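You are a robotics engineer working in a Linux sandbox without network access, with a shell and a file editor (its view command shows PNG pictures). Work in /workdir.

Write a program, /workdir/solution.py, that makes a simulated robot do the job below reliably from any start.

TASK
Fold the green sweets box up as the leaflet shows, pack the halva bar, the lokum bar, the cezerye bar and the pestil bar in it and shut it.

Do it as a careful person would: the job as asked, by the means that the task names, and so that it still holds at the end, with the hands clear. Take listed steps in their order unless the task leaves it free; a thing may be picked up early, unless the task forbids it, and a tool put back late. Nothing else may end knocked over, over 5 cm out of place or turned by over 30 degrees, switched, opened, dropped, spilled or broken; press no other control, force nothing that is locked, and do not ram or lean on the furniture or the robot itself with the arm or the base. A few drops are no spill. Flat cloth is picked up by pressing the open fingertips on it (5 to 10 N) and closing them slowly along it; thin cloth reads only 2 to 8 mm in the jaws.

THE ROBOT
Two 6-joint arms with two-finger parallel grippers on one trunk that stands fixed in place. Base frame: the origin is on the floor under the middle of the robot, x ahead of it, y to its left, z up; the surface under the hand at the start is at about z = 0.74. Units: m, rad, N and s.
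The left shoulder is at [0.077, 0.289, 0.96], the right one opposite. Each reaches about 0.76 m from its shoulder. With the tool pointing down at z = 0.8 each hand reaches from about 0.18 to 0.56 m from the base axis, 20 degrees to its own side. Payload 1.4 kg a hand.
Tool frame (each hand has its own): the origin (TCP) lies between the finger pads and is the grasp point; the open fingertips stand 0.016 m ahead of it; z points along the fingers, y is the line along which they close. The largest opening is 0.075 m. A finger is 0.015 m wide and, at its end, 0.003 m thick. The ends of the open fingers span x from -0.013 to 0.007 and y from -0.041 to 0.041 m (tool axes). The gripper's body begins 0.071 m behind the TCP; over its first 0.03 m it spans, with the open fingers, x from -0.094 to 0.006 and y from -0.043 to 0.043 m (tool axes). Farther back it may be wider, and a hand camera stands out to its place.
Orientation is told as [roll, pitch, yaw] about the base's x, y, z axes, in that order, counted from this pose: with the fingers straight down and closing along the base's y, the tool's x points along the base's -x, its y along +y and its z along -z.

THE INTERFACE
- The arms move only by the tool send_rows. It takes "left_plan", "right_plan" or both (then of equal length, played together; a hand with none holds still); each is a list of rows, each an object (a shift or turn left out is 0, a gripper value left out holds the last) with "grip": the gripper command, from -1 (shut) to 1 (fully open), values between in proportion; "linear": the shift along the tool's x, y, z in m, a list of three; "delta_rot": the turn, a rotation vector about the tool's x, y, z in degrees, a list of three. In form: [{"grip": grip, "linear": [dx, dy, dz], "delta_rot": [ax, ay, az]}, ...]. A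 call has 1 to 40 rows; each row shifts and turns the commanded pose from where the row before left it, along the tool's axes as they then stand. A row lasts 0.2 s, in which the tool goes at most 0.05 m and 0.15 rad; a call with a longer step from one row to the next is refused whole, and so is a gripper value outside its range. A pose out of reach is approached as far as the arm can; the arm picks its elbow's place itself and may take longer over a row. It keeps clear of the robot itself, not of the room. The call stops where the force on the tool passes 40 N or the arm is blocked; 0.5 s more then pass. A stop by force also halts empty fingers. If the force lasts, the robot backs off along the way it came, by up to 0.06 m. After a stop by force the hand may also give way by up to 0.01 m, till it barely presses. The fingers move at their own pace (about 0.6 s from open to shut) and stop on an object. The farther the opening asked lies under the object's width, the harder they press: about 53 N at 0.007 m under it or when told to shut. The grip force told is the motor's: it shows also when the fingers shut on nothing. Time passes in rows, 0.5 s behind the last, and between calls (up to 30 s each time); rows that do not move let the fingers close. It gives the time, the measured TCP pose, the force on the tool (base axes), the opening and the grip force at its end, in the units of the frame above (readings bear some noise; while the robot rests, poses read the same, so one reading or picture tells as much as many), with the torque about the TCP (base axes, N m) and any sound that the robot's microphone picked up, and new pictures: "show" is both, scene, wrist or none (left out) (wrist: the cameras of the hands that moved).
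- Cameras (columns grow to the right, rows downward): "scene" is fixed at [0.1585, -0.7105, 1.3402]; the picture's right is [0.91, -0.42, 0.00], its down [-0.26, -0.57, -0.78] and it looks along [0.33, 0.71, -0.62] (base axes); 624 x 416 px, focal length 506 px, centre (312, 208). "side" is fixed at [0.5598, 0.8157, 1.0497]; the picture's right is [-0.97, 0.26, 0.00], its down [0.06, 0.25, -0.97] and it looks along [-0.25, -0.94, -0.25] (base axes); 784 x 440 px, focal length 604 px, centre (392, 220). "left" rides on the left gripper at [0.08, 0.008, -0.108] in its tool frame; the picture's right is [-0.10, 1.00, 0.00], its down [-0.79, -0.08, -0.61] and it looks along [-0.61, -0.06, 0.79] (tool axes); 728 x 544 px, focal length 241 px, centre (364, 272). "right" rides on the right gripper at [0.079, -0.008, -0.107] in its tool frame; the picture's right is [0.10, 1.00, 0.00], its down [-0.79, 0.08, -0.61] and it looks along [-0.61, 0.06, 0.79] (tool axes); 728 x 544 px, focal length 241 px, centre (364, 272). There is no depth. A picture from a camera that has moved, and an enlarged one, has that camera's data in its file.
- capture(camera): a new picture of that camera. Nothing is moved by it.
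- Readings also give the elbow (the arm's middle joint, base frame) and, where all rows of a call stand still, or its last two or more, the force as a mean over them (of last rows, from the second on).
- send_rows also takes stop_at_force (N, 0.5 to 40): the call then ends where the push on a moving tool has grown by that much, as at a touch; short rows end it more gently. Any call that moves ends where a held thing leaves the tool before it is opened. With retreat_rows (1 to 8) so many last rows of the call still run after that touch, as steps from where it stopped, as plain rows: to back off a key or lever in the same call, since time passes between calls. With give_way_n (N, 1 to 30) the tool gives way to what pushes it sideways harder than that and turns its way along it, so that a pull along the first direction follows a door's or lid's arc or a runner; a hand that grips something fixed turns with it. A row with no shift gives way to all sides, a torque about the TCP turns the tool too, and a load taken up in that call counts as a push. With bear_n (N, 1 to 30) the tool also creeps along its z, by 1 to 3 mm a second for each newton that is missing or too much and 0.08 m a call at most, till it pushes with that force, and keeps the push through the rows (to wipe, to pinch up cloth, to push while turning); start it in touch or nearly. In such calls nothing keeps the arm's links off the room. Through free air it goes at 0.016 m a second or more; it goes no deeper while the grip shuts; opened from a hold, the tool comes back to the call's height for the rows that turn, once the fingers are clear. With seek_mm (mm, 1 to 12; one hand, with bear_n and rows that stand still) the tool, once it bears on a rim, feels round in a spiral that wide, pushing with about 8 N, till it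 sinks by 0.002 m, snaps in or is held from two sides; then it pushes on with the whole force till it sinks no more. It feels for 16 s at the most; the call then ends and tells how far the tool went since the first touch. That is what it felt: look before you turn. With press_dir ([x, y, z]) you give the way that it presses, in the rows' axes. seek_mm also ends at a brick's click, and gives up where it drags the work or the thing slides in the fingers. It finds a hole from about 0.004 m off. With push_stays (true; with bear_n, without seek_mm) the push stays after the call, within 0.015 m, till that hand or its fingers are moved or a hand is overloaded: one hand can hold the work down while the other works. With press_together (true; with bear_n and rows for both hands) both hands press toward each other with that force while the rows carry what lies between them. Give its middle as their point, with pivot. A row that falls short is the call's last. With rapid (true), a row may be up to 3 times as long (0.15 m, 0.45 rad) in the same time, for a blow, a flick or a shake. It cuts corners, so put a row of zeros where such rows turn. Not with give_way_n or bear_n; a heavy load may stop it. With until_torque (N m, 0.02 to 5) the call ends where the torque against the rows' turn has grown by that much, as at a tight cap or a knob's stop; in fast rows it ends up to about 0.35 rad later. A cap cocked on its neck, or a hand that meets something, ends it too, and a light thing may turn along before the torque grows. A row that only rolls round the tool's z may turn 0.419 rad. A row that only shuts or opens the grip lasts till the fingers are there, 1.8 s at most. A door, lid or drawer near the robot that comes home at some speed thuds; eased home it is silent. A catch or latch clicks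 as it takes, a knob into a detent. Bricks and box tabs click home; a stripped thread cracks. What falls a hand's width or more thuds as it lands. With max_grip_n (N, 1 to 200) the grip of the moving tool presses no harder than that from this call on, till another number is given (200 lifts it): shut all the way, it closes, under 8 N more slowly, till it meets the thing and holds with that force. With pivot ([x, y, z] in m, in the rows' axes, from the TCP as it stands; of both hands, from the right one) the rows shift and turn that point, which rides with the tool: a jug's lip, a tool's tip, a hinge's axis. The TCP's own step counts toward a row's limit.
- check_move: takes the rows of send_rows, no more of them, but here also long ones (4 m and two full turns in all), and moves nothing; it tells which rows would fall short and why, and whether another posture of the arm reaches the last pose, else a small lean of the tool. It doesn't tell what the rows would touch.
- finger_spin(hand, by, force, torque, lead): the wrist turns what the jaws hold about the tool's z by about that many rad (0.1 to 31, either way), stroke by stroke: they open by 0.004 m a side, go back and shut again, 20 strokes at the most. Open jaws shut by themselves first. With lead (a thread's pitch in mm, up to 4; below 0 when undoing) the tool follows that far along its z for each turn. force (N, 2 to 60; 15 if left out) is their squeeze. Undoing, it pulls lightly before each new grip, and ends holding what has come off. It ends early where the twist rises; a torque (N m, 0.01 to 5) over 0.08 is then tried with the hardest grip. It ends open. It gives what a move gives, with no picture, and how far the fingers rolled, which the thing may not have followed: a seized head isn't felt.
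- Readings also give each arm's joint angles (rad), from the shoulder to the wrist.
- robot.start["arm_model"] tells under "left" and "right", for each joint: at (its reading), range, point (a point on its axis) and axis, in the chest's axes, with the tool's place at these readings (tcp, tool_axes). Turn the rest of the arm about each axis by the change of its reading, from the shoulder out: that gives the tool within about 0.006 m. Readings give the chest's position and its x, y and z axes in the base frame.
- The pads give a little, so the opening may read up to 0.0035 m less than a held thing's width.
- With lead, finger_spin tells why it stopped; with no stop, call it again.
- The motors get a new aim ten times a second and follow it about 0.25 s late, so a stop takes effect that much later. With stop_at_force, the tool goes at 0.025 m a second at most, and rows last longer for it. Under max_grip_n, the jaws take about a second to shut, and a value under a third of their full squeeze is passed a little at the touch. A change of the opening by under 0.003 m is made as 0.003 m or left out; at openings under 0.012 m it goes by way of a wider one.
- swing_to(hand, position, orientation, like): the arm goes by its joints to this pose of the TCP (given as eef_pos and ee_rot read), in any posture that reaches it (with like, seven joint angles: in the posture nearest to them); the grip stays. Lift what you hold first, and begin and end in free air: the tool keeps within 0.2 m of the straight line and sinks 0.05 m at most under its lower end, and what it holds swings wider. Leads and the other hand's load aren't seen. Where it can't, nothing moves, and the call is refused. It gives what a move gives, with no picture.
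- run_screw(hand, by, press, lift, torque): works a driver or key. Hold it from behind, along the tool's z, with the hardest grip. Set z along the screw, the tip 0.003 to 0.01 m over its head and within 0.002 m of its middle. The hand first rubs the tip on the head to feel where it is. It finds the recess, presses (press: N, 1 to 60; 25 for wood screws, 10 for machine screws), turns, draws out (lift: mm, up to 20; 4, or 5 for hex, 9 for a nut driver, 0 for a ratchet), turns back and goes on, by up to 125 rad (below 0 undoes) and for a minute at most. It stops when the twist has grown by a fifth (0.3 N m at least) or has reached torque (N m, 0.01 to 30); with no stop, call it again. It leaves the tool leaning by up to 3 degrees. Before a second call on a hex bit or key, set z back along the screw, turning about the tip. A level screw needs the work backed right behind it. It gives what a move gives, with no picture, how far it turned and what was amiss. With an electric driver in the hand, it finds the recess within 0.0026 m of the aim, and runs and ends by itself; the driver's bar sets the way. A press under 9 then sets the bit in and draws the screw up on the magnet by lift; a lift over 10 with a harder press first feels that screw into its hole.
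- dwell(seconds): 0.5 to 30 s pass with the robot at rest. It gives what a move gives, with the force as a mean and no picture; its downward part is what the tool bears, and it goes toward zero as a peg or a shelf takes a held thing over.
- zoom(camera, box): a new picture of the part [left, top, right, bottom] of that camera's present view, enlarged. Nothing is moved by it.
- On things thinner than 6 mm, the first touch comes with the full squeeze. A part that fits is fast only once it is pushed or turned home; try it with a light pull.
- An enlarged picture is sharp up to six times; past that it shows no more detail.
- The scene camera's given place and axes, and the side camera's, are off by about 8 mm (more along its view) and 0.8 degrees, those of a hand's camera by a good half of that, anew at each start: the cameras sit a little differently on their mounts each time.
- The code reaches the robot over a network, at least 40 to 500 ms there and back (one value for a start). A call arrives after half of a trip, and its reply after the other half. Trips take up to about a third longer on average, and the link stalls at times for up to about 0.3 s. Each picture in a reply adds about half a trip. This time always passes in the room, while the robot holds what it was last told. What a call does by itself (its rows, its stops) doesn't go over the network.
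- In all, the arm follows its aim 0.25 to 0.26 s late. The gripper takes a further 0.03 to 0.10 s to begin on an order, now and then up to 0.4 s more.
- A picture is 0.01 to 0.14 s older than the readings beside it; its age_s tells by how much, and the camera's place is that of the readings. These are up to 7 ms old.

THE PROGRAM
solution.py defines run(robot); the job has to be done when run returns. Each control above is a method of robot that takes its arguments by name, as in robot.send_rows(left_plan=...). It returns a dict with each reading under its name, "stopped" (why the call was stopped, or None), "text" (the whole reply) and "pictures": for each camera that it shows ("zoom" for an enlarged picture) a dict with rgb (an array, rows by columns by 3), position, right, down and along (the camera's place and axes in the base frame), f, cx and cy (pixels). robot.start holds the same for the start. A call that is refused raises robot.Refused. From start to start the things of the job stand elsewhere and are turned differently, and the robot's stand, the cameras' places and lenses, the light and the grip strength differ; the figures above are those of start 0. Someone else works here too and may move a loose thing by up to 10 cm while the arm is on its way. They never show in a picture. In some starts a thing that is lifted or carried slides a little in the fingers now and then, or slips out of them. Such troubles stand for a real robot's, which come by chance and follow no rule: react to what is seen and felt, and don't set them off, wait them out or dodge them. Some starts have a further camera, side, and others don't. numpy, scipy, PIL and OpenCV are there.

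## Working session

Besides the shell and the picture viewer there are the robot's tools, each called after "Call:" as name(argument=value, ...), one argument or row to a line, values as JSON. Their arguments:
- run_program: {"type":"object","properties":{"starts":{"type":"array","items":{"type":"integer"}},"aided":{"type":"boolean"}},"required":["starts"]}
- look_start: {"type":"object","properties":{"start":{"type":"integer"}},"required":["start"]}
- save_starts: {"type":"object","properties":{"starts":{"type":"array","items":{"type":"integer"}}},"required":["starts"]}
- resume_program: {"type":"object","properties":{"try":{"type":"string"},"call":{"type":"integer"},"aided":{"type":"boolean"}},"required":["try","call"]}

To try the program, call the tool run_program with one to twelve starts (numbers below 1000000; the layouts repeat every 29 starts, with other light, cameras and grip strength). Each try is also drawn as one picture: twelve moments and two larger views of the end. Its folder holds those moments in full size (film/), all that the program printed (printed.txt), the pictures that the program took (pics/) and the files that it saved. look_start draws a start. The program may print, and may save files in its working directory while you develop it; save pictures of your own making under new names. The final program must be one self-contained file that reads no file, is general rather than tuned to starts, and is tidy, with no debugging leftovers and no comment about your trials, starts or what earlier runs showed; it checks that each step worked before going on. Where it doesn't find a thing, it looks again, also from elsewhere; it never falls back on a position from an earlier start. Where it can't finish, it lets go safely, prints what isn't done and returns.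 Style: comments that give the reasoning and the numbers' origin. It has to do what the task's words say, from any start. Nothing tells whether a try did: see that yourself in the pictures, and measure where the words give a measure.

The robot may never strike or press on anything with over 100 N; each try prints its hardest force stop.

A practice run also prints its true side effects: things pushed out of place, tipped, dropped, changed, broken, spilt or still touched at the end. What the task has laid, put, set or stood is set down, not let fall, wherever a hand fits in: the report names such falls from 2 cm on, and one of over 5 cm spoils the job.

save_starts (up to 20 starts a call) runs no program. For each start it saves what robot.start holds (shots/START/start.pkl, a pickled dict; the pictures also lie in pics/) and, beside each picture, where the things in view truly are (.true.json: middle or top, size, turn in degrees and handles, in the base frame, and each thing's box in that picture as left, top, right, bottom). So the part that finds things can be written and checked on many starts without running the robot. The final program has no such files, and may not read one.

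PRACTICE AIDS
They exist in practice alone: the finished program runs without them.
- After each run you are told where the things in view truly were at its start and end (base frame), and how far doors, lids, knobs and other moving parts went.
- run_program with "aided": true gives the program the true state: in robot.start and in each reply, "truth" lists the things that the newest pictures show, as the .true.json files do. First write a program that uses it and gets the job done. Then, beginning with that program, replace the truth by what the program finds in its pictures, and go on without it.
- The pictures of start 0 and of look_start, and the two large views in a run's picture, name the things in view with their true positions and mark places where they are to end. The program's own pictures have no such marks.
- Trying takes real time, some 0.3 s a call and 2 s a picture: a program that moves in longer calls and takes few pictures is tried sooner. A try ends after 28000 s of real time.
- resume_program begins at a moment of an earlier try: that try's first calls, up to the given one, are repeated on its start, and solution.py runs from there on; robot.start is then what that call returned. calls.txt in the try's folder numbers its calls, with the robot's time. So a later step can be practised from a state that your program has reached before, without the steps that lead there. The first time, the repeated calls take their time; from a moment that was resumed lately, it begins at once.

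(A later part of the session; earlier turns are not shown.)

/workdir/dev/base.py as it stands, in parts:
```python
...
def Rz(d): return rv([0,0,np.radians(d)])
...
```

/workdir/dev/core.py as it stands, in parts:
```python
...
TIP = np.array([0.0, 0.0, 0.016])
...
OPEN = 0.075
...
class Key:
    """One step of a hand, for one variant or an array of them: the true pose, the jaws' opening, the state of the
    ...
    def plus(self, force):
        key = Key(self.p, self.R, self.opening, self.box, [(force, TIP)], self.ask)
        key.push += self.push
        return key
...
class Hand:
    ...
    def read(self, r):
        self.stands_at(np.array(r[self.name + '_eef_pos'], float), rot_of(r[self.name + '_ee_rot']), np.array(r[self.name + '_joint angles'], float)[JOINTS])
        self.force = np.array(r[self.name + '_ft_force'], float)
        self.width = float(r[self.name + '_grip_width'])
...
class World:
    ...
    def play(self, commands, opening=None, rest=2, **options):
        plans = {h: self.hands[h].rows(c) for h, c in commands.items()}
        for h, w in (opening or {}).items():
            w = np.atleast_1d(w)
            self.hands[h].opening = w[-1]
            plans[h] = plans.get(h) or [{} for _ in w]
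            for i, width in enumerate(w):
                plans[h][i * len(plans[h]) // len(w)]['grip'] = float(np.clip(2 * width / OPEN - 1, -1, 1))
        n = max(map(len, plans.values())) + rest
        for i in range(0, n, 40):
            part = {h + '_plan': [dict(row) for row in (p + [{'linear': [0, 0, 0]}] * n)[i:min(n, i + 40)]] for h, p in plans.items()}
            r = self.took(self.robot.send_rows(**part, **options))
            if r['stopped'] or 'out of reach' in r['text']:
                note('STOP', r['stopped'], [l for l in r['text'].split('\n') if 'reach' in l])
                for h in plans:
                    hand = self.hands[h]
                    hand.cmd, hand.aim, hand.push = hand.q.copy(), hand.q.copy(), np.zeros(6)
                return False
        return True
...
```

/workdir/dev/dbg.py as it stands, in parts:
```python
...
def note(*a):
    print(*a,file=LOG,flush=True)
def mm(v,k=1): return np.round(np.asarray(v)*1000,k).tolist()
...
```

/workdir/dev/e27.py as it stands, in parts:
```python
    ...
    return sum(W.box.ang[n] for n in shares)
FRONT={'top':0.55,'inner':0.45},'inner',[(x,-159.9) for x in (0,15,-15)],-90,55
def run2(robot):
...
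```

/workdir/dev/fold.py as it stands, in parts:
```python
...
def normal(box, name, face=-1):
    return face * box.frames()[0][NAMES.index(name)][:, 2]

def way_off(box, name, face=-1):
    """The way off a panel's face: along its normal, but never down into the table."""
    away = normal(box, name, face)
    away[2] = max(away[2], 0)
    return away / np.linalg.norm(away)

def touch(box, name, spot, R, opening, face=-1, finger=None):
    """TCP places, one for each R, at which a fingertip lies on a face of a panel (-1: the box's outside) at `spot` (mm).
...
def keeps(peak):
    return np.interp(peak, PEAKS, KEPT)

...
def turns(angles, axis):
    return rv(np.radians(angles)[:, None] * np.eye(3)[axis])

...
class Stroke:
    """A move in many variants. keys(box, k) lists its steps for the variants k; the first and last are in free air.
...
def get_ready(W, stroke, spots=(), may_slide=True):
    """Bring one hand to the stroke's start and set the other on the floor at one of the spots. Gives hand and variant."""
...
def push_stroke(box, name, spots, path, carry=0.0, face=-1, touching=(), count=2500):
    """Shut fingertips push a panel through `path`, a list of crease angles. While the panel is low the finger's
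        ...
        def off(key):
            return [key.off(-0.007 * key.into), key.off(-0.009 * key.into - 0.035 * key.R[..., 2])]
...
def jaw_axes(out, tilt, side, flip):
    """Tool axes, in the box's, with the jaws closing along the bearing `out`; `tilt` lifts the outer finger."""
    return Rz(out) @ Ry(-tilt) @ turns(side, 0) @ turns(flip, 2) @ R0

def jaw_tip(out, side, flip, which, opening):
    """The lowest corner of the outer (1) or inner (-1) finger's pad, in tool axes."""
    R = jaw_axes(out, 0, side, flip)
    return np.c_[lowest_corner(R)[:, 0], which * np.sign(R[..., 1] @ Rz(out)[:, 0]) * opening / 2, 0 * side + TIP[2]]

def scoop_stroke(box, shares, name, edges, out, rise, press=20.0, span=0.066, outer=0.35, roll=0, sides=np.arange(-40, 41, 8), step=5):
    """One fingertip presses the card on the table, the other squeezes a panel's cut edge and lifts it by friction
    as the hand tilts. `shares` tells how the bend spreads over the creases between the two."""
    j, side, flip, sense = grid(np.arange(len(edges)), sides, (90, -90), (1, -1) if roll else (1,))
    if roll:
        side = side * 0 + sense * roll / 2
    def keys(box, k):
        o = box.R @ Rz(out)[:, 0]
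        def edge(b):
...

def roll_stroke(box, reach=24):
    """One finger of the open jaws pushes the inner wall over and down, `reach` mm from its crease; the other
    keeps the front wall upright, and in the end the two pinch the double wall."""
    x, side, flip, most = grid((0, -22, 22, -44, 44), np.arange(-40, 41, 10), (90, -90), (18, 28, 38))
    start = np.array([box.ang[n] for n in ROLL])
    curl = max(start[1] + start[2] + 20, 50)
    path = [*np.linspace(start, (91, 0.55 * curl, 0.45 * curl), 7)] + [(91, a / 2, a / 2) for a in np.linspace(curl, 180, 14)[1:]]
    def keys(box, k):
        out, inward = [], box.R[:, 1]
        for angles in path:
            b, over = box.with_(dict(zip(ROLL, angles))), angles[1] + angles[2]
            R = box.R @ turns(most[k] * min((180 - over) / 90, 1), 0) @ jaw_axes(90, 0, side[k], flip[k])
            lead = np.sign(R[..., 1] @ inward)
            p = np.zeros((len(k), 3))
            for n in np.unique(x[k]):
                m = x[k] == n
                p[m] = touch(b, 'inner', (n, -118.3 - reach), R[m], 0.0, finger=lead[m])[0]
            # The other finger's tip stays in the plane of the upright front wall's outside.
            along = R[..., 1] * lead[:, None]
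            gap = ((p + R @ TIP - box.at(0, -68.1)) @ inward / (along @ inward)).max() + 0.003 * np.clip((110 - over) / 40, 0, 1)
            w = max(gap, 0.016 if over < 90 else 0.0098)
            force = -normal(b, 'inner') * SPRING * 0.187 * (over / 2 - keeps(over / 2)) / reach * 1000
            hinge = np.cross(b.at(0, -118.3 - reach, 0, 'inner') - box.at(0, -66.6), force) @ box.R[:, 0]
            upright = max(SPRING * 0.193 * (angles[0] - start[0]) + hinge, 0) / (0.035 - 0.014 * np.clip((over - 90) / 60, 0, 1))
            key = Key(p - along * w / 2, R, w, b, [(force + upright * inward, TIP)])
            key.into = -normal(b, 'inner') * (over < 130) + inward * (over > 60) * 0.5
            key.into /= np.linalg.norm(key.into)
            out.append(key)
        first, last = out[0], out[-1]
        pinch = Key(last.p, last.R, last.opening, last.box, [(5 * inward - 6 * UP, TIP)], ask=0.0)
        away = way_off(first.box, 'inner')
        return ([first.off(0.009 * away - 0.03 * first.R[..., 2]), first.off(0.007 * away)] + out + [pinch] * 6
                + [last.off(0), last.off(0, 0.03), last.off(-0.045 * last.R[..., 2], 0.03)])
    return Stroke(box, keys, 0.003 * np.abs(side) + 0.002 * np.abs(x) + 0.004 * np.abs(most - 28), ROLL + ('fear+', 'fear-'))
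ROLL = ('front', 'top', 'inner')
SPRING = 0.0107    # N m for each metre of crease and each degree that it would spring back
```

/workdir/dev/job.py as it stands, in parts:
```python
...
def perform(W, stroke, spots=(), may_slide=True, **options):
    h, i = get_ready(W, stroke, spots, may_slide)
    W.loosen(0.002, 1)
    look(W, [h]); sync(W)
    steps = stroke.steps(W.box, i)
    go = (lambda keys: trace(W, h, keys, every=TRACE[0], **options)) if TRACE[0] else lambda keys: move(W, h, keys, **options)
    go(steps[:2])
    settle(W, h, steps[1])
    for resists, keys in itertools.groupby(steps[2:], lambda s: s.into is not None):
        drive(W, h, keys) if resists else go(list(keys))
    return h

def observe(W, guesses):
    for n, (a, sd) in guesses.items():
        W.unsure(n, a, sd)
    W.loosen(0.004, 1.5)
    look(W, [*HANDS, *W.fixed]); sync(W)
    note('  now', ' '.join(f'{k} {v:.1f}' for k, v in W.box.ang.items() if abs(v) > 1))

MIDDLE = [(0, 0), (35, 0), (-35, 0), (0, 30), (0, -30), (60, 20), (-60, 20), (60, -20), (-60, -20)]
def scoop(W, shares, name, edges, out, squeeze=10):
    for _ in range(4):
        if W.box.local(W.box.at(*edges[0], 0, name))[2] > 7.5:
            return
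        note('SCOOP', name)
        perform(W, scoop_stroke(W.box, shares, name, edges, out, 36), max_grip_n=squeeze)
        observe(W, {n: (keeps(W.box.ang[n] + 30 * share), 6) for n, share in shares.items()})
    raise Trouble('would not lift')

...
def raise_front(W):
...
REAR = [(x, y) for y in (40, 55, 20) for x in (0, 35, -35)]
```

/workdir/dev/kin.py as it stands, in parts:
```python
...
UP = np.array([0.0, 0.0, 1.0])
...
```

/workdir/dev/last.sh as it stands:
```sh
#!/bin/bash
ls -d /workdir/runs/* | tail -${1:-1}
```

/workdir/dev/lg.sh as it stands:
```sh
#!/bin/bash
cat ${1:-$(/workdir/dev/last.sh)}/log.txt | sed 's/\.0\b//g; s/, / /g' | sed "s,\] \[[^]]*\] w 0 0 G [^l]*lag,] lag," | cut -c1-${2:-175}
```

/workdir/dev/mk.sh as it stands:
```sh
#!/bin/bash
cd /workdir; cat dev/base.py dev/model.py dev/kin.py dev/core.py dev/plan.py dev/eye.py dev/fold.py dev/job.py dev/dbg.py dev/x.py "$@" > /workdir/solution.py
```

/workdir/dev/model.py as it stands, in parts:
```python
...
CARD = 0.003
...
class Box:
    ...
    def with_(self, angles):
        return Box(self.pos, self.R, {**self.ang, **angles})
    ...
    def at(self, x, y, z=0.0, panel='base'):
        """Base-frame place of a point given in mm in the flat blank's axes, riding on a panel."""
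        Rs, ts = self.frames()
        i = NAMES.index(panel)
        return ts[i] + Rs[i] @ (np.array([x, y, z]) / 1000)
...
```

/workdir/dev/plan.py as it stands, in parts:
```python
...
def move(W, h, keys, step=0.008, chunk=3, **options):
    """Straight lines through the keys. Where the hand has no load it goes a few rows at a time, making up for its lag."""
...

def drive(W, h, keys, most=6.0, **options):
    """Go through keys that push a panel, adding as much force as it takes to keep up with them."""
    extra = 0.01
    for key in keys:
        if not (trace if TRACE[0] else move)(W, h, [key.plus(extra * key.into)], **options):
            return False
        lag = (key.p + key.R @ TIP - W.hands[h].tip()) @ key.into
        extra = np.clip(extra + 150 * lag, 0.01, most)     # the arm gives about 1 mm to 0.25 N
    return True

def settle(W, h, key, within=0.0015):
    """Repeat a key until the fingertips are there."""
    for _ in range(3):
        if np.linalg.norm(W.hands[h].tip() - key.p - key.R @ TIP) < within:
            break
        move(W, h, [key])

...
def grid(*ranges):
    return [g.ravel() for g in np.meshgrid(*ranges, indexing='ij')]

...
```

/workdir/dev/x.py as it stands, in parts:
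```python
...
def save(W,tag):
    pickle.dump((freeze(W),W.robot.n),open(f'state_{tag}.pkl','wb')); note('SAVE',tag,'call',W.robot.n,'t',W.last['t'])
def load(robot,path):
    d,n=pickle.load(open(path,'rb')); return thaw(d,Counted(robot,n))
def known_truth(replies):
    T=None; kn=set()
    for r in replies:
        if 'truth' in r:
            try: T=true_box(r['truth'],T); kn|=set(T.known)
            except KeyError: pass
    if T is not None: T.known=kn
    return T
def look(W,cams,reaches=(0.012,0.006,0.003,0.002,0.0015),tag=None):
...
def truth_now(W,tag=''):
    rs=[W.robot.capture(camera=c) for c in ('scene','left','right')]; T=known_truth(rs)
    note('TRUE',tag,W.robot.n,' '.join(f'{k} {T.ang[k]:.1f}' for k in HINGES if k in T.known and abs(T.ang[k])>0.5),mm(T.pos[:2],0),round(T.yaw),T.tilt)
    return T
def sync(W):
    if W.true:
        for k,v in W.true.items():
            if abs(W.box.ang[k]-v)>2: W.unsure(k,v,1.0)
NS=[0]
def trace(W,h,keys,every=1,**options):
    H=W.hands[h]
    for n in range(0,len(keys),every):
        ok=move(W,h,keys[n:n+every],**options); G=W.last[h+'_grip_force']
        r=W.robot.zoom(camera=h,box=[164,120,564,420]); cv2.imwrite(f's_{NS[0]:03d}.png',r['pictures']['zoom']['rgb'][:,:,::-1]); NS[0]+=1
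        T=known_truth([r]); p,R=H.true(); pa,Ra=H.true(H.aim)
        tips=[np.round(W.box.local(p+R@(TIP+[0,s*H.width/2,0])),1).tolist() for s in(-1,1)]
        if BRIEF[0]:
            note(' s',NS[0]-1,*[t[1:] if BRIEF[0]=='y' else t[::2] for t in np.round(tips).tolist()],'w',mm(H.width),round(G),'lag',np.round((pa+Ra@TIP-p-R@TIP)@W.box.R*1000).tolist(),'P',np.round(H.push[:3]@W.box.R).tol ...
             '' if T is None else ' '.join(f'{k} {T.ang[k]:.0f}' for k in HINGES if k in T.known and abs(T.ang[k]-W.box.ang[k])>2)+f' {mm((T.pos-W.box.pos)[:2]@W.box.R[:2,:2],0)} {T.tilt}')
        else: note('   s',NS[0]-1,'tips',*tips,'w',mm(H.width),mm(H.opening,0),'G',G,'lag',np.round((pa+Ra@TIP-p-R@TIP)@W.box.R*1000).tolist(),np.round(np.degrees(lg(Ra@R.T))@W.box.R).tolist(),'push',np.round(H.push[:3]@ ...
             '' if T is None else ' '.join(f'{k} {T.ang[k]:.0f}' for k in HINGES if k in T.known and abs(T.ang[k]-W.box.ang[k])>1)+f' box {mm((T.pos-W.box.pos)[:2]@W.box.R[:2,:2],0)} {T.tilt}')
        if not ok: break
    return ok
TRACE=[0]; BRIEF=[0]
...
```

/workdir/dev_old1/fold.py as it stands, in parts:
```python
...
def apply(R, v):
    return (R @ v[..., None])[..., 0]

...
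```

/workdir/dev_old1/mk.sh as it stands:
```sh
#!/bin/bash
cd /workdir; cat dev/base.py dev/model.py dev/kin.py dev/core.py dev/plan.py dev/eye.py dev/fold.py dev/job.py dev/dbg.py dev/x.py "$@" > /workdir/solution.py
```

Call:
resume_program(
  try="043_start20",
  call=376,
  aided=true,
)

```text
start 20: the program ran to its end; ended at 570 s after 106 calls; force stops 0; side effects: none; picture: runs/048_start20/film.png
truly, at the start (base frame, m): green sweets box middle [0.354, -0.071, 0.741], turned 0.0 degrees; halva bar middle [0.273, 0.258, 0.749], turned -1.0 degrees; green sweets box inside top [0.354, -0.069, 0.743], turned 0.0 degrees; lokum bar middle [0.446, 0.293, 0.749], turned 77.0 degrees; cezerye bar middle [0.25, -0.302, 0.749], turned -4.0 degrees; pestil bar middle [0.401, -0.289, 0.749], turned -174.0 degrees; green sweets box inner wall middle [0.354, -0.212, 0.741], turned to 0.0 degrees (shut 90.0, open 0.0); green sweets box wall top middle [0.354, -0.186, 0.741], turned to -0.0 degrees (shut 90.0, open 0.0); green sweets box front wall middle [0.354, -0.16, 0.741], turned to -0.0 degrees (shut 90.0, open 0.0); green sweets box left front ear middle [0.235, -0.163, 0.741], turned to -0.0 degrees (shut 90.0, open 0.0); green sweets box left lid wing middle [0.245, 0.105, 0.741], turned to 0.0 degrees (shut 90.0, open 0.0); green sweets box left back ear middle [0.235, 0.018, 0.741], turned to 0.0 degrees (shut 90.0, open 0.0); green sweets box lid middle [0.354, 0.102, 0.741], turned to -0.0 degrees (shut 90.0, open 0.0); green sweets box back wall middle [0.354, 0.018, 0.741], turned to -0.0 degrees (shut 90.0, open 0.0); green sweets box right front ear middle [0.473, -0.163, 0.741], turned to -0.0 degrees (shut 90.0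, open 0.0); green sweets box left side middle [0.235, -0.071, 0.741], turned to 0.0 degrees (shut 90.0, open 0.0)
truly, at the end (base frame, m): green sweets box middle [0.388, -0.055, 0.742], turned -6.0 degrees; halva bar middle [0.273, 0.258, 0.749], turned -1.0 degrees; green sweets box inside top [0.388, -0.054, 0.743], turned -6.0 degrees; lokum bar middle [0.446, 0.293, 0.749], turned 77.0 degrees; cezerye bar middle [0.25, -0.302, 0.749], turned -4.0 degrees; pestil bar middle [0.401, -0.289, 0.749], turned -174.0 degrees; green sweets box left lid wing middle [0.3, 0.132, 0.746], turned to 16.2 degrees (shut 90.0, open 0.0); green sweets box lid middle [0.408, 0.117, 0.741], turned to 0.0 degrees (shut 90.0, open 0.0); green sweets box left back ear middle [0.318, 0.022, 0.77], turned to 76.5 degrees (shut 90.0, open 0.0); green sweets box lid flap middle [0.416, 0.195, 0.747], turned to 17.0 degrees (shut 90.0, open 0.0); green sweets box back wall middle [0.398, 0.033, 0.742], turned to -0.0 degrees (shut 90.0, open 0.0); green sweets box left side middle [0.286, -0.044, 0.763], turned to 75.0 degrees (shut 90.0, open 0.0); green sweets box right lid wing middle [0.516, 0.107, 0.744], turned to 7.1 degrees (shut 90.0, open 0.0); green sweets box right back ear middle [0.477, 0.003, 0.772], turned to 78.8 degrees (shut 90.0, open 0.0); green sweets box inner wall middle [0.372, -0.194, 0.747], turned to 10.1 degrees (shut 90.0, open 0.0); green sweets box wall top middle [0.375, -0.17, 0.742], turned to 3.1 degrees (shut 90.0, open 0.0)
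truly, parts that move: green sweets box inner wall turns from 90 (shut) to 0 (open) degrees: 0 at the start, 0 to 31.9 on the way, 10.1 at the end; green sweets box wall top turns from 90 (shut) to 0 (open) degrees: -0 at the start, -0 to 16 on the way, 3.1 at the end; green sweets box front wall turns from 90 (shut) to 0 (open) degrees: -0 at the start, -0.1 to 0.2 on the way, -0 at the end; green sweets box left front ear turns from 90 (shut) to 0 (open) degrees: -0 at the start, -0 to 78 on the way, 77.7 at the end; green sweets box left lid wing turns from 90 (shut) to 0 (open) degrees: 0 at the start, 0 to 40.2 on the way, 16.2 at the end; green sweets box left back ear turns from 90 (shut) to 0 (open) degrees: 0 at the start, 0 to 76.7 on the way, 76.5 at the end; green sweets box lid turns from 90 (shut) to 0 (open) degrees: -0 at the start, -0 to -0 on the way, 0 at the end; green sweets box back wall turns from 90 (shut) to 0 (open) degrees: -0 at the start, -0.1 to 0.4 on the way, -0 at the end
```

```bash
cd /workdir; dev/lg.sh $(dev/last.sh) 300 | grep -v '^look\|now'
```

```text
READY right 14 1.01
RES inner force 18 {'press': 26 'outer': 0.5} w0 62.3 G15 z -5.7 -4.6 | 62 G15 5+5 | 54.4 G11 12+12 | 45 G14 16+18 | 44.2 G14 14+32 set 3 10
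SAVE scoopf call 400 t 478.3
READY left 9 1.14
RES flap force 18 {'press': 26 'outer': 0.5} w0 62.8 G15 z -1.4 -3.1 | 62.3 G15 12 | 61 G15 26 | 56.5 G8 40 | 47.3 G8 41 set 17
SLIDE -9 [-0.003  0.002  9.911]
READY right 61 1.18
READY left 10 1.03
RES wing+ force 21 {'press': 29 'outer': 0.5} w0 64.3 G19 z -5.3 -2.9 | 63.8 G17 12 | 38.2 G0 7 | 5.8 G0 7 | 0 G12 7 set 6
READY left 10 1.08
RES wing- force 15 {'press': 23 'outer': 0.5} w0 62.3 G14 z -1.7 0.4 | 61.9 G11 10 | 60.5 G12 24 | 55.9 G8 39 | 49 G8 40 set 15
```

```bash
cd /workdir; python3 - <<'E'
s=open('dev/fold.py').read()
a=s.index('def scoop_stroke'); b=s.index('def roll_stroke')
s=s[:a]+'''def scoop_stroke(box, shares, name, edges, out, rise=42, press=25.0, span=0.066):
    """One fingertip presses the card on the table, the other squeezes a panel's cut edge and lifts it by friction
    as the hand tilts. `shares` tells how the bend spreads over the creases between the two."""
    j, side, flip = grid(np.arange(len(edges)), np.arange(-40, 41, 8), (90, -90))
    def keys(box, k):
        o = box.R @ Rz(out)[:, 0]
        def tip(which, w):
            return jaw_tip(out, side[k], flip[k], which, w)
        def edge(b):
            return np.array([b.at(*e, -1.5, name) for e in edges])[j[k]]
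        # The inner fingertip stays where it is set down; the outer one starts on the table.
        foot = edge(box) * [1, 1, 0] + (box.pos[2] + CARD / 2) * UP - span * o
        under = edge(box)[0, 2] - (box.pos[2] - CARD / 2)
        def key(b, inner, outer, opening=None):
            d = edge(b)[0] - foot[0]
            d = np.array([d @ o, d[2]])
            R = box.R @ jaw_axes(out, np.degrees(np.arctan2(d[1], d[0]) - np.arcsin(under / np.linalg.norm(d))), side[k], flip[k])
            w = opening or np.sqrt(d @ d - under ** 2)
            return Key(foot - apply(R, tip(-1, w)), R, w, b, [(-inner * press * UP, tip(-1, w)), (-outer * press * UP, tip(1, w))], opening or 0.0)
        down = key(box, 0.15, 0.15, OPEN)
        steps = [down.off(0.02 * UP), down.off(0.004 * UP), down, key(box, 0.5, 0.5, OPEN)] + [key(box, 0.5, 0.5)] * 4
        for a in np.linspace(0, rise, int(rise / 5) + 1):
            b = box.with_({n: box.ang[n] + share * a for n, share in shares.items()})
            steps.append(key(b, 1, 0))
        rest = box.with_({n: max(keeps(b.ang[n]), box.ang[n]) for n in shares})
        end = key(b, 0.3, 0, OPEN)
        return steps + [end, end.off(0.006 * UP + 0.003 * o, box=rest), end.off(0.03 * UP + 0.003 * o, box=rest)]
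    return Stroke(box, keys, 0.004 * np.abs(side) + 0.03 * j, (name, *shares))

'''+s[b:]
open('dev/fold.py','w').write(s)
s=open('dev/job.py').read()
s=s.replace("squeeze=10","squeeze=16").replace("scoop_stroke(W.box, shares, name, edges, out, 36)","scoop_stroke(W.box, shares, name, edges, out)").replace("W.box.ang[n] + 30 * share","W.box.ang[n] + 36 * share")
s=s.replace("{'top':0.55,'inner':0.45}","{'top':0.65,'inner':0.65}")
open('dev/job.py','w').write(s)
E
cat > dev/e28.py <<'E'
def run2(robot):
    W=load(robot,'/workdir/runs/048_start20/state_scoopf.pkl'); TRACE[0]=2; BRIEF[0]='y'
    raise_front(W); save(W,'front')
    perform(W,roll_stroke(W.box),REAR,max_grip_n=25)
    observe(W,{n:(88,8) for n in ROLL}); truth_now(W); save(W,'rolled')
E
dev/mk.sh dev/e28.py
```

```text
(no output)
```

Call:
resume_program(
  try="048_start20",
  call=400,
  aided=true,
)

```text
start 20: the program ran to its end; ended at 573 s after 133 calls; force stops 0; side effects: gb box is still touched; gb box inner is still touched; picture: runs/049_start20/film.png
truly, at the start (base frame, m): green sweets box middle [0.354, -0.071, 0.741], turned 0.0 degrees; halva bar middle [0.273, 0.258, 0.749], turned -1.0 degrees; green sweets box inside top [0.354, -0.069, 0.743], turned 0.0 degrees; lokum bar middle [0.446, 0.293, 0.749], turned 77.0 degrees; cezerye bar middle [0.25, -0.302, 0.749], turned -4.0 degrees; pestil bar middle [0.401, -0.289, 0.749], turned -174.0 degrees; green sweets box inner wall middle [0.354, -0.212, 0.741], turned to 0.0 degrees (shut 90.0, open 0.0); green sweets box wall top middle [0.354, -0.186, 0.741], turned to -0.0 degrees (shut 90.0, open 0.0); green sweets box front wall middle [0.354, -0.16, 0.741], turned to -0.0 degrees (shut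 90.0, open 0.0); green sweets box left front ear middle [0.235, -0.163, 0.741], turned to -0.0 degrees (shut 90.0, open 0.0); green sweets box left lid wing middle [0.245, 0.105, 0.741], turned to 0.0 degrees (shut 90.0, open 0.0); green sweets box left back ear middle [0.235, 0.018, 0.741], turned to 0.0 degrees (shut 90.0, open 0.0); green sweets box lid middle [0.354, 0.102, 0.741], turned to -0.0 degrees (shut 90.0, open 0.0); green sweets box back wall middle [0.354, 0.018, 0.741], turned to -0.0 degrees (shut 90.0, open 0.0); green sweets box right front ear middle [0.473, -0.163, 0.741], turned to -0.0 degrees (shut 90.0, open 0.0); green sweets box left side middle [0.235, -0.071, 0.741], turned to 0.0 degrees (shut 90.0, open 0.0)
truly, at the end (base frame, m): green sweets box middle [0.396, -0.059, 0.741], turned -16.0 degrees; halva bar middle [0.273, 0.258, 0.749], turned -1.0 degrees; green sweets box inside top [0.397, -0.057, 0.743], turned -16.0 degrees; lokum bar middle [0.446, 0.293, 0.749], turned 77.0 degrees; cezerye bar middle [0.25, -0.302, 0.749], turned -4.0 degrees; pestil bar middle [0.401, -0.289, 0.749], turned -174.0 degrees; green sweets box inner wall middle [0.384, -0.102, 0.806], turned to 40.2 degrees (shut 90.0, open 0.0); green sweets box wall top middle [0.379, -0.12, 0.79], turned to 11.4 degrees (shut 90.0, open 0.0); green sweets box back wall middle [0.421, 0.027, 0.742], turned to 0.0 degrees (shut 90.0, open 0.0); green sweets box front wall middle [0.378, -0.122, 0.764], turned to 92.3 degrees (shut 90.0, open 0.0); green sweets box left back ear middle [0.327, 0.032, 0.774], turned to 76.6 degrees (shut 90.0, open 0.0); green sweets box left front ear middle [0.295, -0.087, 0.776], turned to 107.1 degrees (shut 90.0, open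 0.0); green sweets box right back ear middle [0.502, -0.018, 0.775], turned to 79.1 degrees (shut 90.0, open 0.0); green sweets box right front ear middle [0.467, -0.136, 0.776], turned to 107.1 degrees (shut 90.0, open 0.0); green sweets box left side middle [0.29, -0.029, 0.759], turned to 51.2 degrees (shut 90.0, open 0.0); green sweets box right side middle [0.503, -0.089, 0.759], turned to 51.3 degrees (shut 90.0, open 0.0)
truly, parts that move: green sweets box inner wall turns from 90 (shut) to 0 (open) degrees: 0 at the start, 0 to 67.7 on the way, 40.2 at the end; green sweets box wall top turns from 90 (shut) to 0 (open) degrees: -0 at the start, -0 to 23.3 on the way, 11.4 at the end; green sweets box front wall turns from 90 (shut) to 0 (open) degrees: -0 at the start, -0.1 to 128.8 on the way, 92.3 at the end; green sweets box left front ear turns from 90 (shut) to 0 (open) degrees: -0 at the start, -0 to 157.4 on the way, 107.1 at the end; green sweets box left lid wing turns from 90 (shut) to 0 (open) degrees: 0 at the start, 0 to 0.3 on the way, 0.3 at the end; green sweets box left back ear turns from 90 (shut) to 0 (open) degrees: 0 at the start, 0 to 76.7 on the way, 76.6 at the end; green sweets box lid turns from 90 (shut) to 0 (open) degrees: -0 at the start, -0 to -0 on the way, -0 at the end; green sweets box back wall turns from 90 (shut) to 0 (open) degrees: -0 at the start, -0 to -0 on the way, 0 at the end
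```

```bash
cd /workdir; dev/lg.sh $(dev/last.sh) 200 | grep -v '^look\|now'; grep -i "click\|heard\|sound" $(dev/last.sh)/calls.txt | head
```

```text
READY right 1670 0.85
 s 0 [-166 4] [-166 4] w 0 39 lag [0 -1 -2] P [0 0 0]  [-4 -0] 0
 s 1 [-163 3] [-163 3] w 0 39 lag [-1 3 -1] P [0 4 0]  [-4 -0] 0
 s 2 [-161 11] [-161 11] w 0 39 lag [-2 1 -3] P [0 5 0] top 7 inner 16 [-4 -0] 0
 s 3 [-158 19] [-158 19] w 0 39 lag [-2 0 -3] P [0 5 0] front 2 top 9 inner 19 [-4 -0] 0
 s 4 [-155 24] [-155 24] w 0 39 lag [-2 1 -3] P [0 5 0] front 3 top 12 inner 22 [-4 -0] 0
 s 5 [-152 29] [-152 29] w 0 39 lag [-2 2 -3] P [0 5 0] front 4 top 14 inner 26 [-4 -0] 0
 s 6 [-147 34] [-147 34] w 0 39 lag [-2 2 -4] P [0 5 0] front 5 top 16 inner 30 [-4 -0] 0
 s 7 [-142 39] [-142 39] w 0 38 lag [-2 1 -4] P [0 5 0] front 6 top 19 inner 36 [-4 -0] 0
 s 8 [-129 46] [-129 46] w 0 39 lag [-3 -2 -4] P [0 4 0] front 9 top 20 inner 49 [-4 -0] 0
 s 9 [-124 51] [-124 51] w 0 39 lag [-2 3 -3] P [0 2 0] front 16 top 20 inner 48 [-4 -0] 0
 s 10 [-119 52] [-119 52] w 0 38 lag [-2 8 1] P [0 2 0] front 16 top 22 inner 53 [-4 -0] 0
 s 11 [-104 58] [-104 58] w 0 39 lag [-3 3 -0] P [0 3 -0] front 23 top 23 inner 62 [-4 -0] 0
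 s 12 [-93 61] [-93 61] w 0 38 lag [-2 -0 -0] P [0 3 -1] front 31 top 23 inner 66 [-4 -0] 0
 s 13 [-82 64] [-82 64] w 0 39 lag [-3 -3 -0] P [0 3 -1] front 41 top 23 inner 66 [-4 -0] 0
 s 14 [-74 66] [-74 66] w 0 39 lag [-2 -1 -0] P [0 3 -1] front 48 top 23 inner 66 [-4 -0] 0
 s 15 [-66 65] [-66 65] w 0 39 lag [-2 -1 1] P [0 2 -2] front 54 top 23 inner 68 [-4 -0] 0
 s 16 [-59 65] [-59 65] w 0 39 lag [-2 1 0] P [0 2 -2] front 60 top 23 inner 68 fear+ 81 [-4 -0] 0
 s 17 [-52 64] [-52 64] w 0 39 lag [-2 3 -1] P [0 2 -2] front 67 top 22 inner 68 fear+ 88 fear- 86 [-4 -0] 0
 s 18 [-52 64] [-52 64] w 0 38 lag [-2 2 -1] P [0 2 -2] front 67 top 22 inner 68 fear+ 89 fear- 86 [-4 -0] 0
 s 19 [-58 68] [-58 68] w 0 38 lag [-2 -8 -2] P [0 3 -2] front 63 top 20 inner 64 [-4 -0] 0
 s 20 [-75 69] [-75 69] w 0 39 lag [-2 -10 -5] P [0 2 -1] front 50 top 19 inner 63 [-4 -0] 0
 s 21 [-110 58] [-110 58] w 0 39 lag [-4 -15 -7] P [0 4 0] front 39 top 11 inner 40 [-4 -0] 0
 s 22 [-143 84] [-143 84] w 0 39 lag [0 -3 0] P [0 0 0] front 33 top 10 inner 38 [-4 -0] 0
TRUE  462 front 33.4 top 10.4 inner 37.9 side+ 67 fear+ 77.8 bear+ 79.1 side- 69 fear- 78 bear- 76.7 [396 -59] -16 0
SAVE front call 462 t 524.3
READY right 22 1.06
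 s 23 [-139 45] [-125 52] w 16 0 lag [-0 1 1] P [0 0 0]  [-4 -0] 0
 s 24 [-128 47] [-114 54] w 15.8 0 lag [0 -2 -1] P [0 1 0] front 36 [-4 -0] 0
 s 25 [-116 54] [-102 62] w 15.8 0 lag [1 -3 -1] P [0 2 -0] front 48 [-4 -0] 0
 s 26 [-104 61] [-90 68] w 15.8 0 lag [-1 -2 -2] P [0 1 -0] front 57 inner 42 [-4 -0] 0
 s 27 [-93 62] [-79 69] w 15.8 0 lag [-1 0 -0] P [0 1 -1] front 63 top 14 inner 46 [-4 -0] 0
 s 28 [-81 62] [-67 69] w 15.8 0 lag [-1 2 0] P [0 1 -1] front 71 top 15 inner 50 fear+ 81 fear- 82 [-4 -0] 0
 s 29 [-71 57] [-52 67] w 21.4 0 lag [-1 -0 -1] P [0 2 -2] front 83 top 15 inner 50 fear+ 93 fear- 91 [-4 -0] 0
 s 30 [-66 47] [-35 64] w 35.2 0 lag [-0 -5 -3] P [0 2 -2] front 94 top 15 inner 50 side+ 70 fear+ 109 fear- 108 [-4 -0] 0
 s 31 [-65 46] [-34 63] w 35.3 0 lag [-1 -5 -5] P [-0 2 -2] front 96 top 15 inner 50 side+ 70 fear+ 112 side- 72 fear- 110 [-4 -0] 0
 s 32 [-64 45] [-33 62] w 35.3 0 lag [-0 -5 -9] P [0 2 -2] front 96 top 15 inner 50 side+ 70 fear+ 113 fear- 114 [-4 -0] 0
 s 33 [-63 45] [-32 62] w 35.3 0 lag [-1 -5 -12] P [0 2 -3] front 98 top 15 inner 50 side+ 70 fear+ 118 fear- 119 [-4 -0] 0
 s 34 [-59 44] [-28 60] w 35.2 0 lag [-1 -9 -14] P [0 2 -5] front 102 top 14 inner 47 fear+ 137 side- 67 fear- 135 [-4 -0] 0
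 s 35 [-56 43] [-27 56] w 32.2 0 lag [-1 -11 -14] P [0 3 -6] front 107 top 14 inner 46 fear+ 149 side- 65 fear- 148 [-4 -0] 0
 s 36 [-54 42] [-25 54] w 32 0 lag [-1 -14 -16] P [0 2 -8] front 109 top 14 inner 46 side+ 62 fear+ 150 side- 62 fear- 150 [-4 -0] 0
 s 37 [-53 42] [-26 51] w 28.9 0 lag [-1 -15 -17] P [0 2 -8] front 111 top 14 inner 48 side+ 59 fear+ 151 side- 59 fear- 151 [-4 -0] 0
 s 38 [-44 42] [-19 51] w 26.4 3 lag [-2 -24 -19] P [0 10 -2] front 118 top 13 inner 43 side+ 50 fear+ 157 side- 50 fear- 156 [-4 -0] 0
 s 39 [-43 41] [-20 48] w 23.8 2 lag [-2 -24 -19] P [0 7 -2] front 120 top 13 inner 44 side+ 48 fear+ 157 side- 48 fear- 157 [-4 -0] 0
 s 40 [-44 40] [-23 46] w 21.4 3 lag [-3 -24 -19] P [0 5 -1] front 121 top 14 inner 46 side+ 46 fear+ 157 side- 46 fear- 157 [-4 -0] 0
 s 41 [-42 40] [-25 43] w 17.9 3 lag [-3 -26 -19] P [0 5 -1] front 122 top 16 inner 49 side+ 45 fear+ 158 side- 45 fear- 157 [-4 -0] 0
 s 42 [-41 39] [-26 42] w 15.1 6 lag [-2 -27 -19] P [0 5 -0] front 123 top 18 inner 53 side+ 42 fear+ 156 side- 42 fear- 156 [-4 -0] 0
 s 43 [-40 39] [-27 40] w 12.4 12 lag [-3 -29 -19] P [0 6 0] front 125 top 20 inner 57 side+ 40 fear+ 156 side- 40 fear- 156 [-4 -0] 0
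 s 44 [-39 37] [-28 38] w 11 22 lag [-3 -30 -17] P [0 5 -6] front 127 top 20 inner 57 side+ 36 fear+ 156 side- 36 fear- 156 [-4 -0] 0
 s 45 [-38 37] [-28 38] w 10.4 25 lag [-3 -30 -17] P [0 5 -6] front 128 top 20 inner 57 side+ 33 fear+ 157 side- 33 fear- 157 [-4 -0] 0
 s 46 [-38 37] [-27 38] w 10.3 25 lag [-2 -30 -16] P [0 5 -6] front 129 top 20 inner 57 side+ 32 fear+ 157 side- 32 fear- 157 [-4 -0] 0
 s 47 [-50 35] [-20 38] w 30.5 1 lag [-5 -28 -16] P [0 0 0] front 128 top 15 inner 48 side+ 32 fear+ 150 side- 32 fear- 150 [-4 -0] 0
 s 48 [-81 66] [-50 66] w 30.2 0 lag [-1 2 -1] P [0 0 0] front 93 inner 40 side+ 51 fear+ 108 side- 51 fear- 108 [-4 -0] 0
TRUE  533 front 92.3 top 11.4 inner 40.2 side+ 51.3 fear+ 107.2 bear+ 79.1 side- 51.2 fear- 107.2 bear- 76.6 [396 -59] -16 0
SAVE rolled call 533 t 572.5
```

```bash
cd /workdir; python3 - <<'E'
s=open('dev/fold.py').read()
a=s.index('def roll_stroke'); b=s.index("ROLL = (")
s=s[:a]+'''def roll_stroke(box, reach=24):
    """One finger of the open jaws pushes the inner wall over and down, `reach` mm from its crease; the other
    catches the front wall from outside, and in the end the two pinch the double wall."""
    x, side, flip, most = grid((0, -22, 22, -44, 44), np.arange(-40, 41, 10), (90, -90), (22, 30, 38))
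    start = np.array([box.ang[n] for n in ROLL])
    curl = max(start[1] + start[2] + 15, 60)
    def state(over):
        top = np.interp(over, (0, 100, 160, 180), (0, 28, 60, 85))
        return np.interp(over, (100, 170), (84, 90)), top, over - top
    path = [*np.linspace(start, state(curl), 7)] + [state(a) for a in np.linspace(curl, 180, 15)[1:]]
    def keys(box, k):
        out, inward = [], box.R[:, 1]
        for angles in path:
            b, over = box.with_(dict(zip(ROLL, angles))), angles[1] + angles[2]
            R = box.R @ turns(most[k] * min((180 - over) / 80, 1), 0) @ jaw_axes(90, 0, side[k], flip[k])
            lead = np.sign(R[..., 1] @ inward)
            p = np.zeros((len(k), 3))
            for n in np.unique(x[k]):
                m = x[k] == n
                p[m] = touch(b, 'inner', (n, -118.3 - reach), R[m], 0.0, finger=lead[m])[0]
            # The other fingertip comes down well outside the front wall and only then closes in on it.
            along = R[..., 1] * lead[:, None]
            gap = ((p + R @ TIP - box.at(0, -68.1)) @ inward / (along @ inward)).max() + np.interp(over, (110, 170), (0.014, 0))
            w = max(gap, 0.03 if over < 90 else 0.0098)
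            key = Key(p - along * w / 2, R, w, b, [(-normal(b, 'inner') * over / 70, TIP)])
            key.into = -normal(b, 'inner')
            out.append(key)
        first, last = out[0], out[-1]
        pinch = Key(last.p, last.R, last.opening, last.box, [(-6 * UP, TIP)], ask=0.0)
        away = way_off(first.box, 'inner')
        return ([first.off(0.009 * away - 0.03 * first.R[..., 2]), first.off(0.007 * away)] + out + [pinch] * 6
                + [last.off(0), last.off(0, 0.03), last.off(-0.045 * last.R[..., 2], 0.03)])
    return Stroke(box, keys, 0.003 * np.abs(side) + 0.002 * np.abs(x) + 0.004 * np.abs(most - 30), ROLL + ('fear+', 'fear-'))
'''+s[b:]
open('dev/fold.py','w').write(s)
s=open('dev/plan.py').read()
a=s.index('def drive'); b=s.index('def settle')
s=s[:a]+'''def drive(W, h, keys, most=8.0, **options):
    """Go through keys that push a panel, adding as much force as it takes to keep up with them."""
    hand, extra = W.hands[h], 0.01 * UP
    for key in keys:
        hand.aim = hand.q
        if not (trace if TRACE[0] else move)(W, h, [key.plus(extra)], **options):
            return False
        extra = extra + 130 * (key.p + key.R @ TIP - hand.tip())     # the arm gives about 1 mm to 0.25 N
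        extra *= min(1, most / np.linalg.norm(extra))
    return True

'''+s[b:]
open('dev/plan.py','w').write(s)
s=open('dev/x.py').read()
s=s.replace("note(' s',NS[0]-1,*[","if NS[0]%TRACE[0]==0: note(' s',NS[0]-1,*[").replace("for t in np.round(tips).tolist()],'w',mm(H.width),round(G),","for t in np.round(tips).tolist()[:1+(H.width>0.002)]],f'w{H.width*1000:.0f}',")
open('dev/x.py','w').write(s)
s=open('dev/job.py').read()
s=s.replace("every=TRACE[0], ","").replace("drive(W, h, keys) if","drive(W, h, keys, **options) if")
open('dev/job.py','w').write(s)
s=open('dev/core.py').read()
s=s.replace("            if r['stopped'] or","            if any(w in r['text'] for w in ('click','thud','crack')): note('SOUND',[l for l in r['text'].split('\\n') if any(w in l for w in ('click','thud','crack'))],[k for k in r if 'sound' in k])\n            if r['stopped'] or")
open('dev/core.py','w').write(s)
E
cat > dev/e28.py <<'E'
def run2(robot):
    W=load(robot,'/workdir/runs/049_start20/state_front.pkl'); TRACE[0]=1; BRIEF[0]='y'
    perform(W,roll_stroke(W.box),REAR,max_grip_n=25)
    observe(W,{n:(88,8) for n in ROLL}); truth_now(W); save(W,'rolled')
E
dev/mk.sh dev/e28.py
```

```text
(no output)
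```

Call:
resume_program(
  try="049_start20",
  call=462,
  aided=true,
)

```text
start 20: the program ran to its end; ended at 585 s after 85 calls; force stops 0; side effects: gb box is still touched; gb box inner is still touched; picture: runs/050_start20/film.png
truly, at the start (base frame, m): green sweets box middle [0.354, -0.071, 0.741], turned 0.0 degrees; halva bar middle [0.273, 0.258, 0.749], turned -1.0 degrees; green sweets box inside top [0.354, -0.069, 0.743], turned 0.0 degrees; lokum bar middle [0.446, 0.293, 0.749], turned 77.0 degrees; cezerye bar middle [0.25, -0.302, 0.749], turned -4.0 degrees; pestil bar middle [0.401, -0.289, 0.749], turned -174.0 degrees; green sweets box inner wall middle [0.354, -0.212, 0.741], turned to 0.0 degrees (shut 90.0, open 0.0); green sweets box wall top middle [0.354, -0.186, 0.741], turned to -0.0 degrees (shut 90.0, open 0.0); green sweets box front wall middle [0.354, -0.16, 0.741], turned to -0.0 degrees (shut 90.0, open 0.0); green sweets box left front ear middle [0.235, -0.163, 0.741], turned to -0.0 degrees (shut 90.0, open 0.0); green sweets box left lid wing middle [0.245, 0.105, 0.741], turned to 0.0 degrees (shut 90.0, open 0.0); green sweets box left back ear middle [0.235, 0.018, 0.741], turned to 0.0 degrees (shut 90.0, open 0.0); green sweets box lid middle [0.354, 0.102, 0.741], turned to -0.0 degrees (shut 90.0, open 0.0); green sweets box back wall middle [0.354, 0.018, 0.741], turned to -0.0 degrees (shut 90.0, open 0.0); green sweets box right front ear middle [0.473, -0.163, 0.741], turned to -0.0 degrees (shut 90.0, open 0.0); green sweets box left side middle [0.235, -0.071, 0.741], turned to 0.0 degrees (shut 90.0, open 0.0)
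truly, at the end (base frame, m): green sweets box middle [0.396, -0.059, 0.741], turned -16.0 degrees; halva bar middle [0.273, 0.258, 0.749], turned -1.0 degrees; green sweets box inside top [0.397, -0.057, 0.743], turned -16.0 degrees; lokum bar middle [0.446, 0.293, 0.749], turned 77.0 degrees; cezerye bar middle [0.25, -0.302, 0.749], turned -4.0 degrees; pestil bar middle [0.401, -0.289, 0.749], turned -174.0 degrees; green sweets box inner wall middle [0.383, -0.106, 0.804], turned to 44.1 degrees (shut 90.0, open 0.0); green sweets box wall top middle [0.378, -0.125, 0.79], turned to 18.9 degrees (shut 90.0, open 0.0); green sweets box back wall middle [0.421, 0.027, 0.741], turned to 0.0 degrees (shut 90.0, open 0.0); green sweets box front wall middle [0.378, -0.124, 0.764], turned to 86.4 degrees (shut 90.0, open 0.0); green sweets box left back ear middle [0.34, 0.029, 0.769], turned to 76.6 degrees (shut 90.0, open 0.0); green sweets box left front ear middle [0.308, -0.1, 0.77], turned to 88.6 degrees (shut 90.0, open 0.0); green sweets box right back ear middle [0.489, -0.014, 0.769], turned to 79.1 degrees (shut 90.0, open 0.0); green sweets box right front ear middle [0.45, -0.14, 0.77], turned to 88.6 degrees (shut 90.0, open 0.0); green sweets box left side middle [0.298, -0.031, 0.764], turned to 76.3 degrees (shut 90.0, open 0.0); green sweets box right side middle [0.494, -0.087, 0.764], turned to 77.2 degrees (shut 90.0, open 0.0)
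truly, parts that move: green sweets box inner wall turns from 90 (shut) to 0 (open) degrees: 0 at the start, 0 to 67.7 on the way, 44.1 at the end; green sweets box wall top turns from 90 (shut) to 0 (open) degrees: -0 at the start, -0 to 31.8 on the way, 18.9 at the end; green sweets box front wall turns from 90 (shut) to 0 (open) degrees: -0 at the start, -0.1 to 95.9 on the way, 86.4 at the end; green sweets box left front ear turns from 90 (shut) to 0 (open) degrees: -0 at the start, -0 to 118.3 on the way, 88.6 at the end; green sweets box left lid wing turns from 90 (shut) to 0 (open) degrees: 0 at the start, 0 to 0.3 on the way, 0.3 at the end; green sweets box left back ear turns from 90 (shut) to 0 (open) degrees: 0 at the start, 0 to 76.7 on the way, 76.6 at the end; green sweets box lid turns from 90 (shut) to 0 (open) degrees: -0 at the start, -0 to -0 on the way, -0 at the end; green sweets box back wall turns from 90 (shut) to 0 (open) degrees: -0 at the start, -0 to -0 on the way, 0 at the end
```

```bash
cd /workdir; dev/lg.sh $(dev/last.sh) 200 | grep -v '^look\|now' | sed 's/front/f/; s/top/t/; s/inner/i/; s/side/s/g; s/fear/e/g'
```

```text
READY right 22 1.06
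 s 0 [-166 65] [-140 80] w30 lag [-2 1 -1] P [0 0 0]  [-4 -0] 0
 s 1 [-150 38] [-124 53] w30 lag [-3 -0 -0] P [0 0 0]  [-4 -0] 0
 s 2 [-141 39] [-115 54] w30 lag [2 -1 -1] P [0 1 0] f 37 [-4 -0] 0
 s 3 [-133 45] [-107 60] w30 lag [0 1 -1] P [0 1 -0] f 44 [-4 -0] 0
 s 4 [-125 49] [-99 64] w30 lag [0 2 1] P [0 1 -0] f 51 i 40 [-4 -0] 0
 s 5 [-114 52] [-88 67] w30 lag [0 2 1] P [0 1 -0] f 58 t 13 i 43 [-4 -0] 0
 s 6 [-101 54] [-75 69] w30 lag [-0 2 1] P [0 1 -0] f 66 t 14 i 47 [-4 -0] 0
 s 7 [-88 53] [-62 68] w30 lag [-0 -0 1] P [0 1 -0] f 76 t 15 i 48 e+ 84 e- 84 [-4 -0] 0
 s 8 [-80 50] [-51 66] w33 lag [0 -0 -0] P [0 1 -0] f 84 t 15 i 49 e+ 94 e- 93 [-4 -0] 0
 s 9 [-78 48] [-47 66] w36 lag [-0 -2 -3] P [0 1 -1] f 87 t 15 i 49 e+ 98 e- 97 [-4 -0] 0
 s 10 [-76 45] [-43 65] w39 lag [-1 -4 -4] P [0 1 -1] f 90 t 15 i 50 e+ 103 e- 101 [-4 -0] 0
 s 11 [-73 42] [-40 63] w39 lag [-1 -6 -6] P [0 0 -2] f 93 t 15 i 51 s+ 69 e+ 107 e- 106 [-4 -0] 0
 s 12 [-77 39] [-41 61] w42 lag [-3 -3 -7] P [0 -1 -3] f 92 t 15 i 55 s+ 70 e+ 108 s- 72 e- 106 [-4 -0] 0
 s 13 [-74 38] [-38 59] w42 lag [-1 -6 -9] P [-0 -2 -4] f 94 t 16 i 55 s+ 71 e+ 112 s- 72 e- 110 [-4 -0] 0
 s 14 [-72 38] [-37 57] w40 lag [-1 -7 -11] P [-0 -3 -5] f 96 t 16 i 57 s+ 72 e+ 114 s- 74 e- 112 [-4 -0] 0
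 s 15 [-71 39] [-37 55] w37 lag [-0 -7 -13] P [-1 -4 -6] f 96 t 17 i 58 s+ 73 e+ 115 s- 74 e- 113 [-4 -0] 0
 s 16 [-70 40] [-37 53] w35 lag [0 -7 -15] P [-1 -5 -8] f 96 t 18 i 60 s+ 74 e+ 116 s- 75 e- 114 [-4 -0] 0
 s 17 [-68 43] [-38 52] w31 lag [0 -7 -18] P [-1 -6 -8] f 95 t 18 i 62 s+ 75 e+ 116 s- 75 e- 114 [-4 -0] 0
 s 18 [-67 44] [-40 51] w28 lag [-0 -7 -20] P [-0 -6 -8] f 96 t 18 i 64 s+ 76 e+ 117 s- 76 e- 115 [-4 -0] 0
 s 19 [-67 45] [-41 50] w26 lag [0 -7 -22] P [-0 -6 -8] f 95 t 18 i 66 s+ 77 e+ 118 s- 77 e- 115 [-4 -0] 0
 s 20 [-65 47] [-46 50] w19 lag [-1 -6 -24] P [-0 -6 -8] f 95 t 19 i 66 s+ 78 e+ 118 s- 78 e- 116 [-4 -0] 0
 s 21 [-64 49] [-49 50] w15 lag [-1 -5 -27] P [-0 -5 -8] f 95 t 21 i 66 s+ 78 e+ 118 s- 78 e- 116 [-4 -0] 0
 s 22 [-64 50] [-52 50] w11 lag [-3 -5 -29] P [-0 -5 -8] f 94 t 23 i 66 s+ 79 e+ 114 s- 79 e- 112 [-4 -0] 0
 s 23 [-58 51] w0 lag [-3 -6 -30] P [0 0 -6] f 94 t 27 i 56 s+ 79 e+ 117 s- 79 e- 116 [-4 -0] 0
 s 24 [-57 51] w0 lag [-3 -6 -30] P [0 0 -6] f 94 t 27 i 56 s+ 79 e+ 117 s- 79 e- 115 [-4 -0] 0
 s 25 [-57 51] w0 lag [-3 -6 -30] P [0 0 -6] f 94 t 29 i 56 s+ 79 e+ 117 s- 79 e- 115 [-4 -0] 0
 s 26 [-57 51] w0 lag [-3 -6 -30] P [0 0 -6] f 94 t 29 i 56 s+ 79 e+ 117 s- 79 e- 115 [-4 -0] 0
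 s 27 [-57 51] w0 lag [-3 -6 -30] P [0 0 -6] f 94 t 29 i 56 s+ 79 e+ 117 s- 79 e- 115 [-4 -0] 0
 s 28 [-57 51] w0 lag [-3 -6 -30] P [0 0 -6] f 94 t 29 i 55 s+ 78 e+ 117 s- 78 e- 115 [-4 -0] 0
 s 29 [-64 51] [-54 51] w10 lag [-4 -4 -30] P [0 0 0] f 95 t 31 i 54 s+ 78 e+ 118 s- 78 e- 118 [-4 -0] 0
 s 30 [-82 52] [-52 51] w29 lag [-3 4 -31] P [0 0 0] f 95 t 32 i 52 s+ 78 e+ 121 s- 79 e- 118 [-4 -0] 0
 s 31 [-82 65] [-52 65] w30 lag [-2 4 1] P [0 0 0] f 87 t 19 i 44 s+ 77 e+ 89 s- 76 e- 89 [-4 -0] 0
TRUE  547 f 86.4 t 18.9 i 44.1 s+ 77.2 e+ 88.6 bear+ 79.1 s- 76.3 e- 88.6 bear- 76.6 [396 -59] -16 0
SAVE rolled call 547 t 584
```

```bash
cd /workdir; cat > dev/e29.py <<'E'
def hold_test(W,name,spots,peak,waits,holds=MIDDLE):
    a=W.box.ang[name]; up=[*np.linspace(a,peak,int((peak-a)/8)+2),peak,peak]; down=list(np.linspace(peak,a,4)[1:])
    st=push_stroke(W.box,name,spots,[{name:x} for x in up+down],0 if a>50 else 4)
    h,i=get_ready(W,st,holds); look(W,[h]); sync(W); ks=st.steps(W.box,i); move(W,h,ks[:2]); settle(W,h,ks[1])
    def ang():
        T=known_truth([W.robot.zoom(camera=h,box=[164,120,564,420])]); return round(T.ang[name],1) if name in T.known else None
    for wait in waits:
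        drive(W,h,ks[2:2+len(up)]); p=[ang()]; t=W.last['t']
        while wait>0:
            W.robot.dwell(seconds=min(wait,30)); wait-=30; p.append(ang())
        drive(W,h,ks[2+len(up):-2]); move(W,h,ks[-2:-1]); k=[ang()]
        for d in (5,30): W.robot.dwell(seconds=d); k.append(ang())
        note('HOLD',name,'peak',p,'kept',k)
    move(W,h,ks[-1:]); observe(W,{name:(k[-1] or a,5)})
def run2(robot):
    W=load(robot,'/workdir/runs/043_start20/state_ears-.pkl')
    hold_test(W,'side-',[(-129,0)],95,(0,10,60))
    scoop(W,{'flap':1},'flap',[(x,271) for x in (0,30,-30,55,-55)],90)
    hold_test(W,'flap',[(0,260)],100,(0,0,10,60),[(x,y) for y in (170,140) for x in (0,40,-40)])
E
dev/mk.sh dev/e29.py
```

```text
(no output)
```

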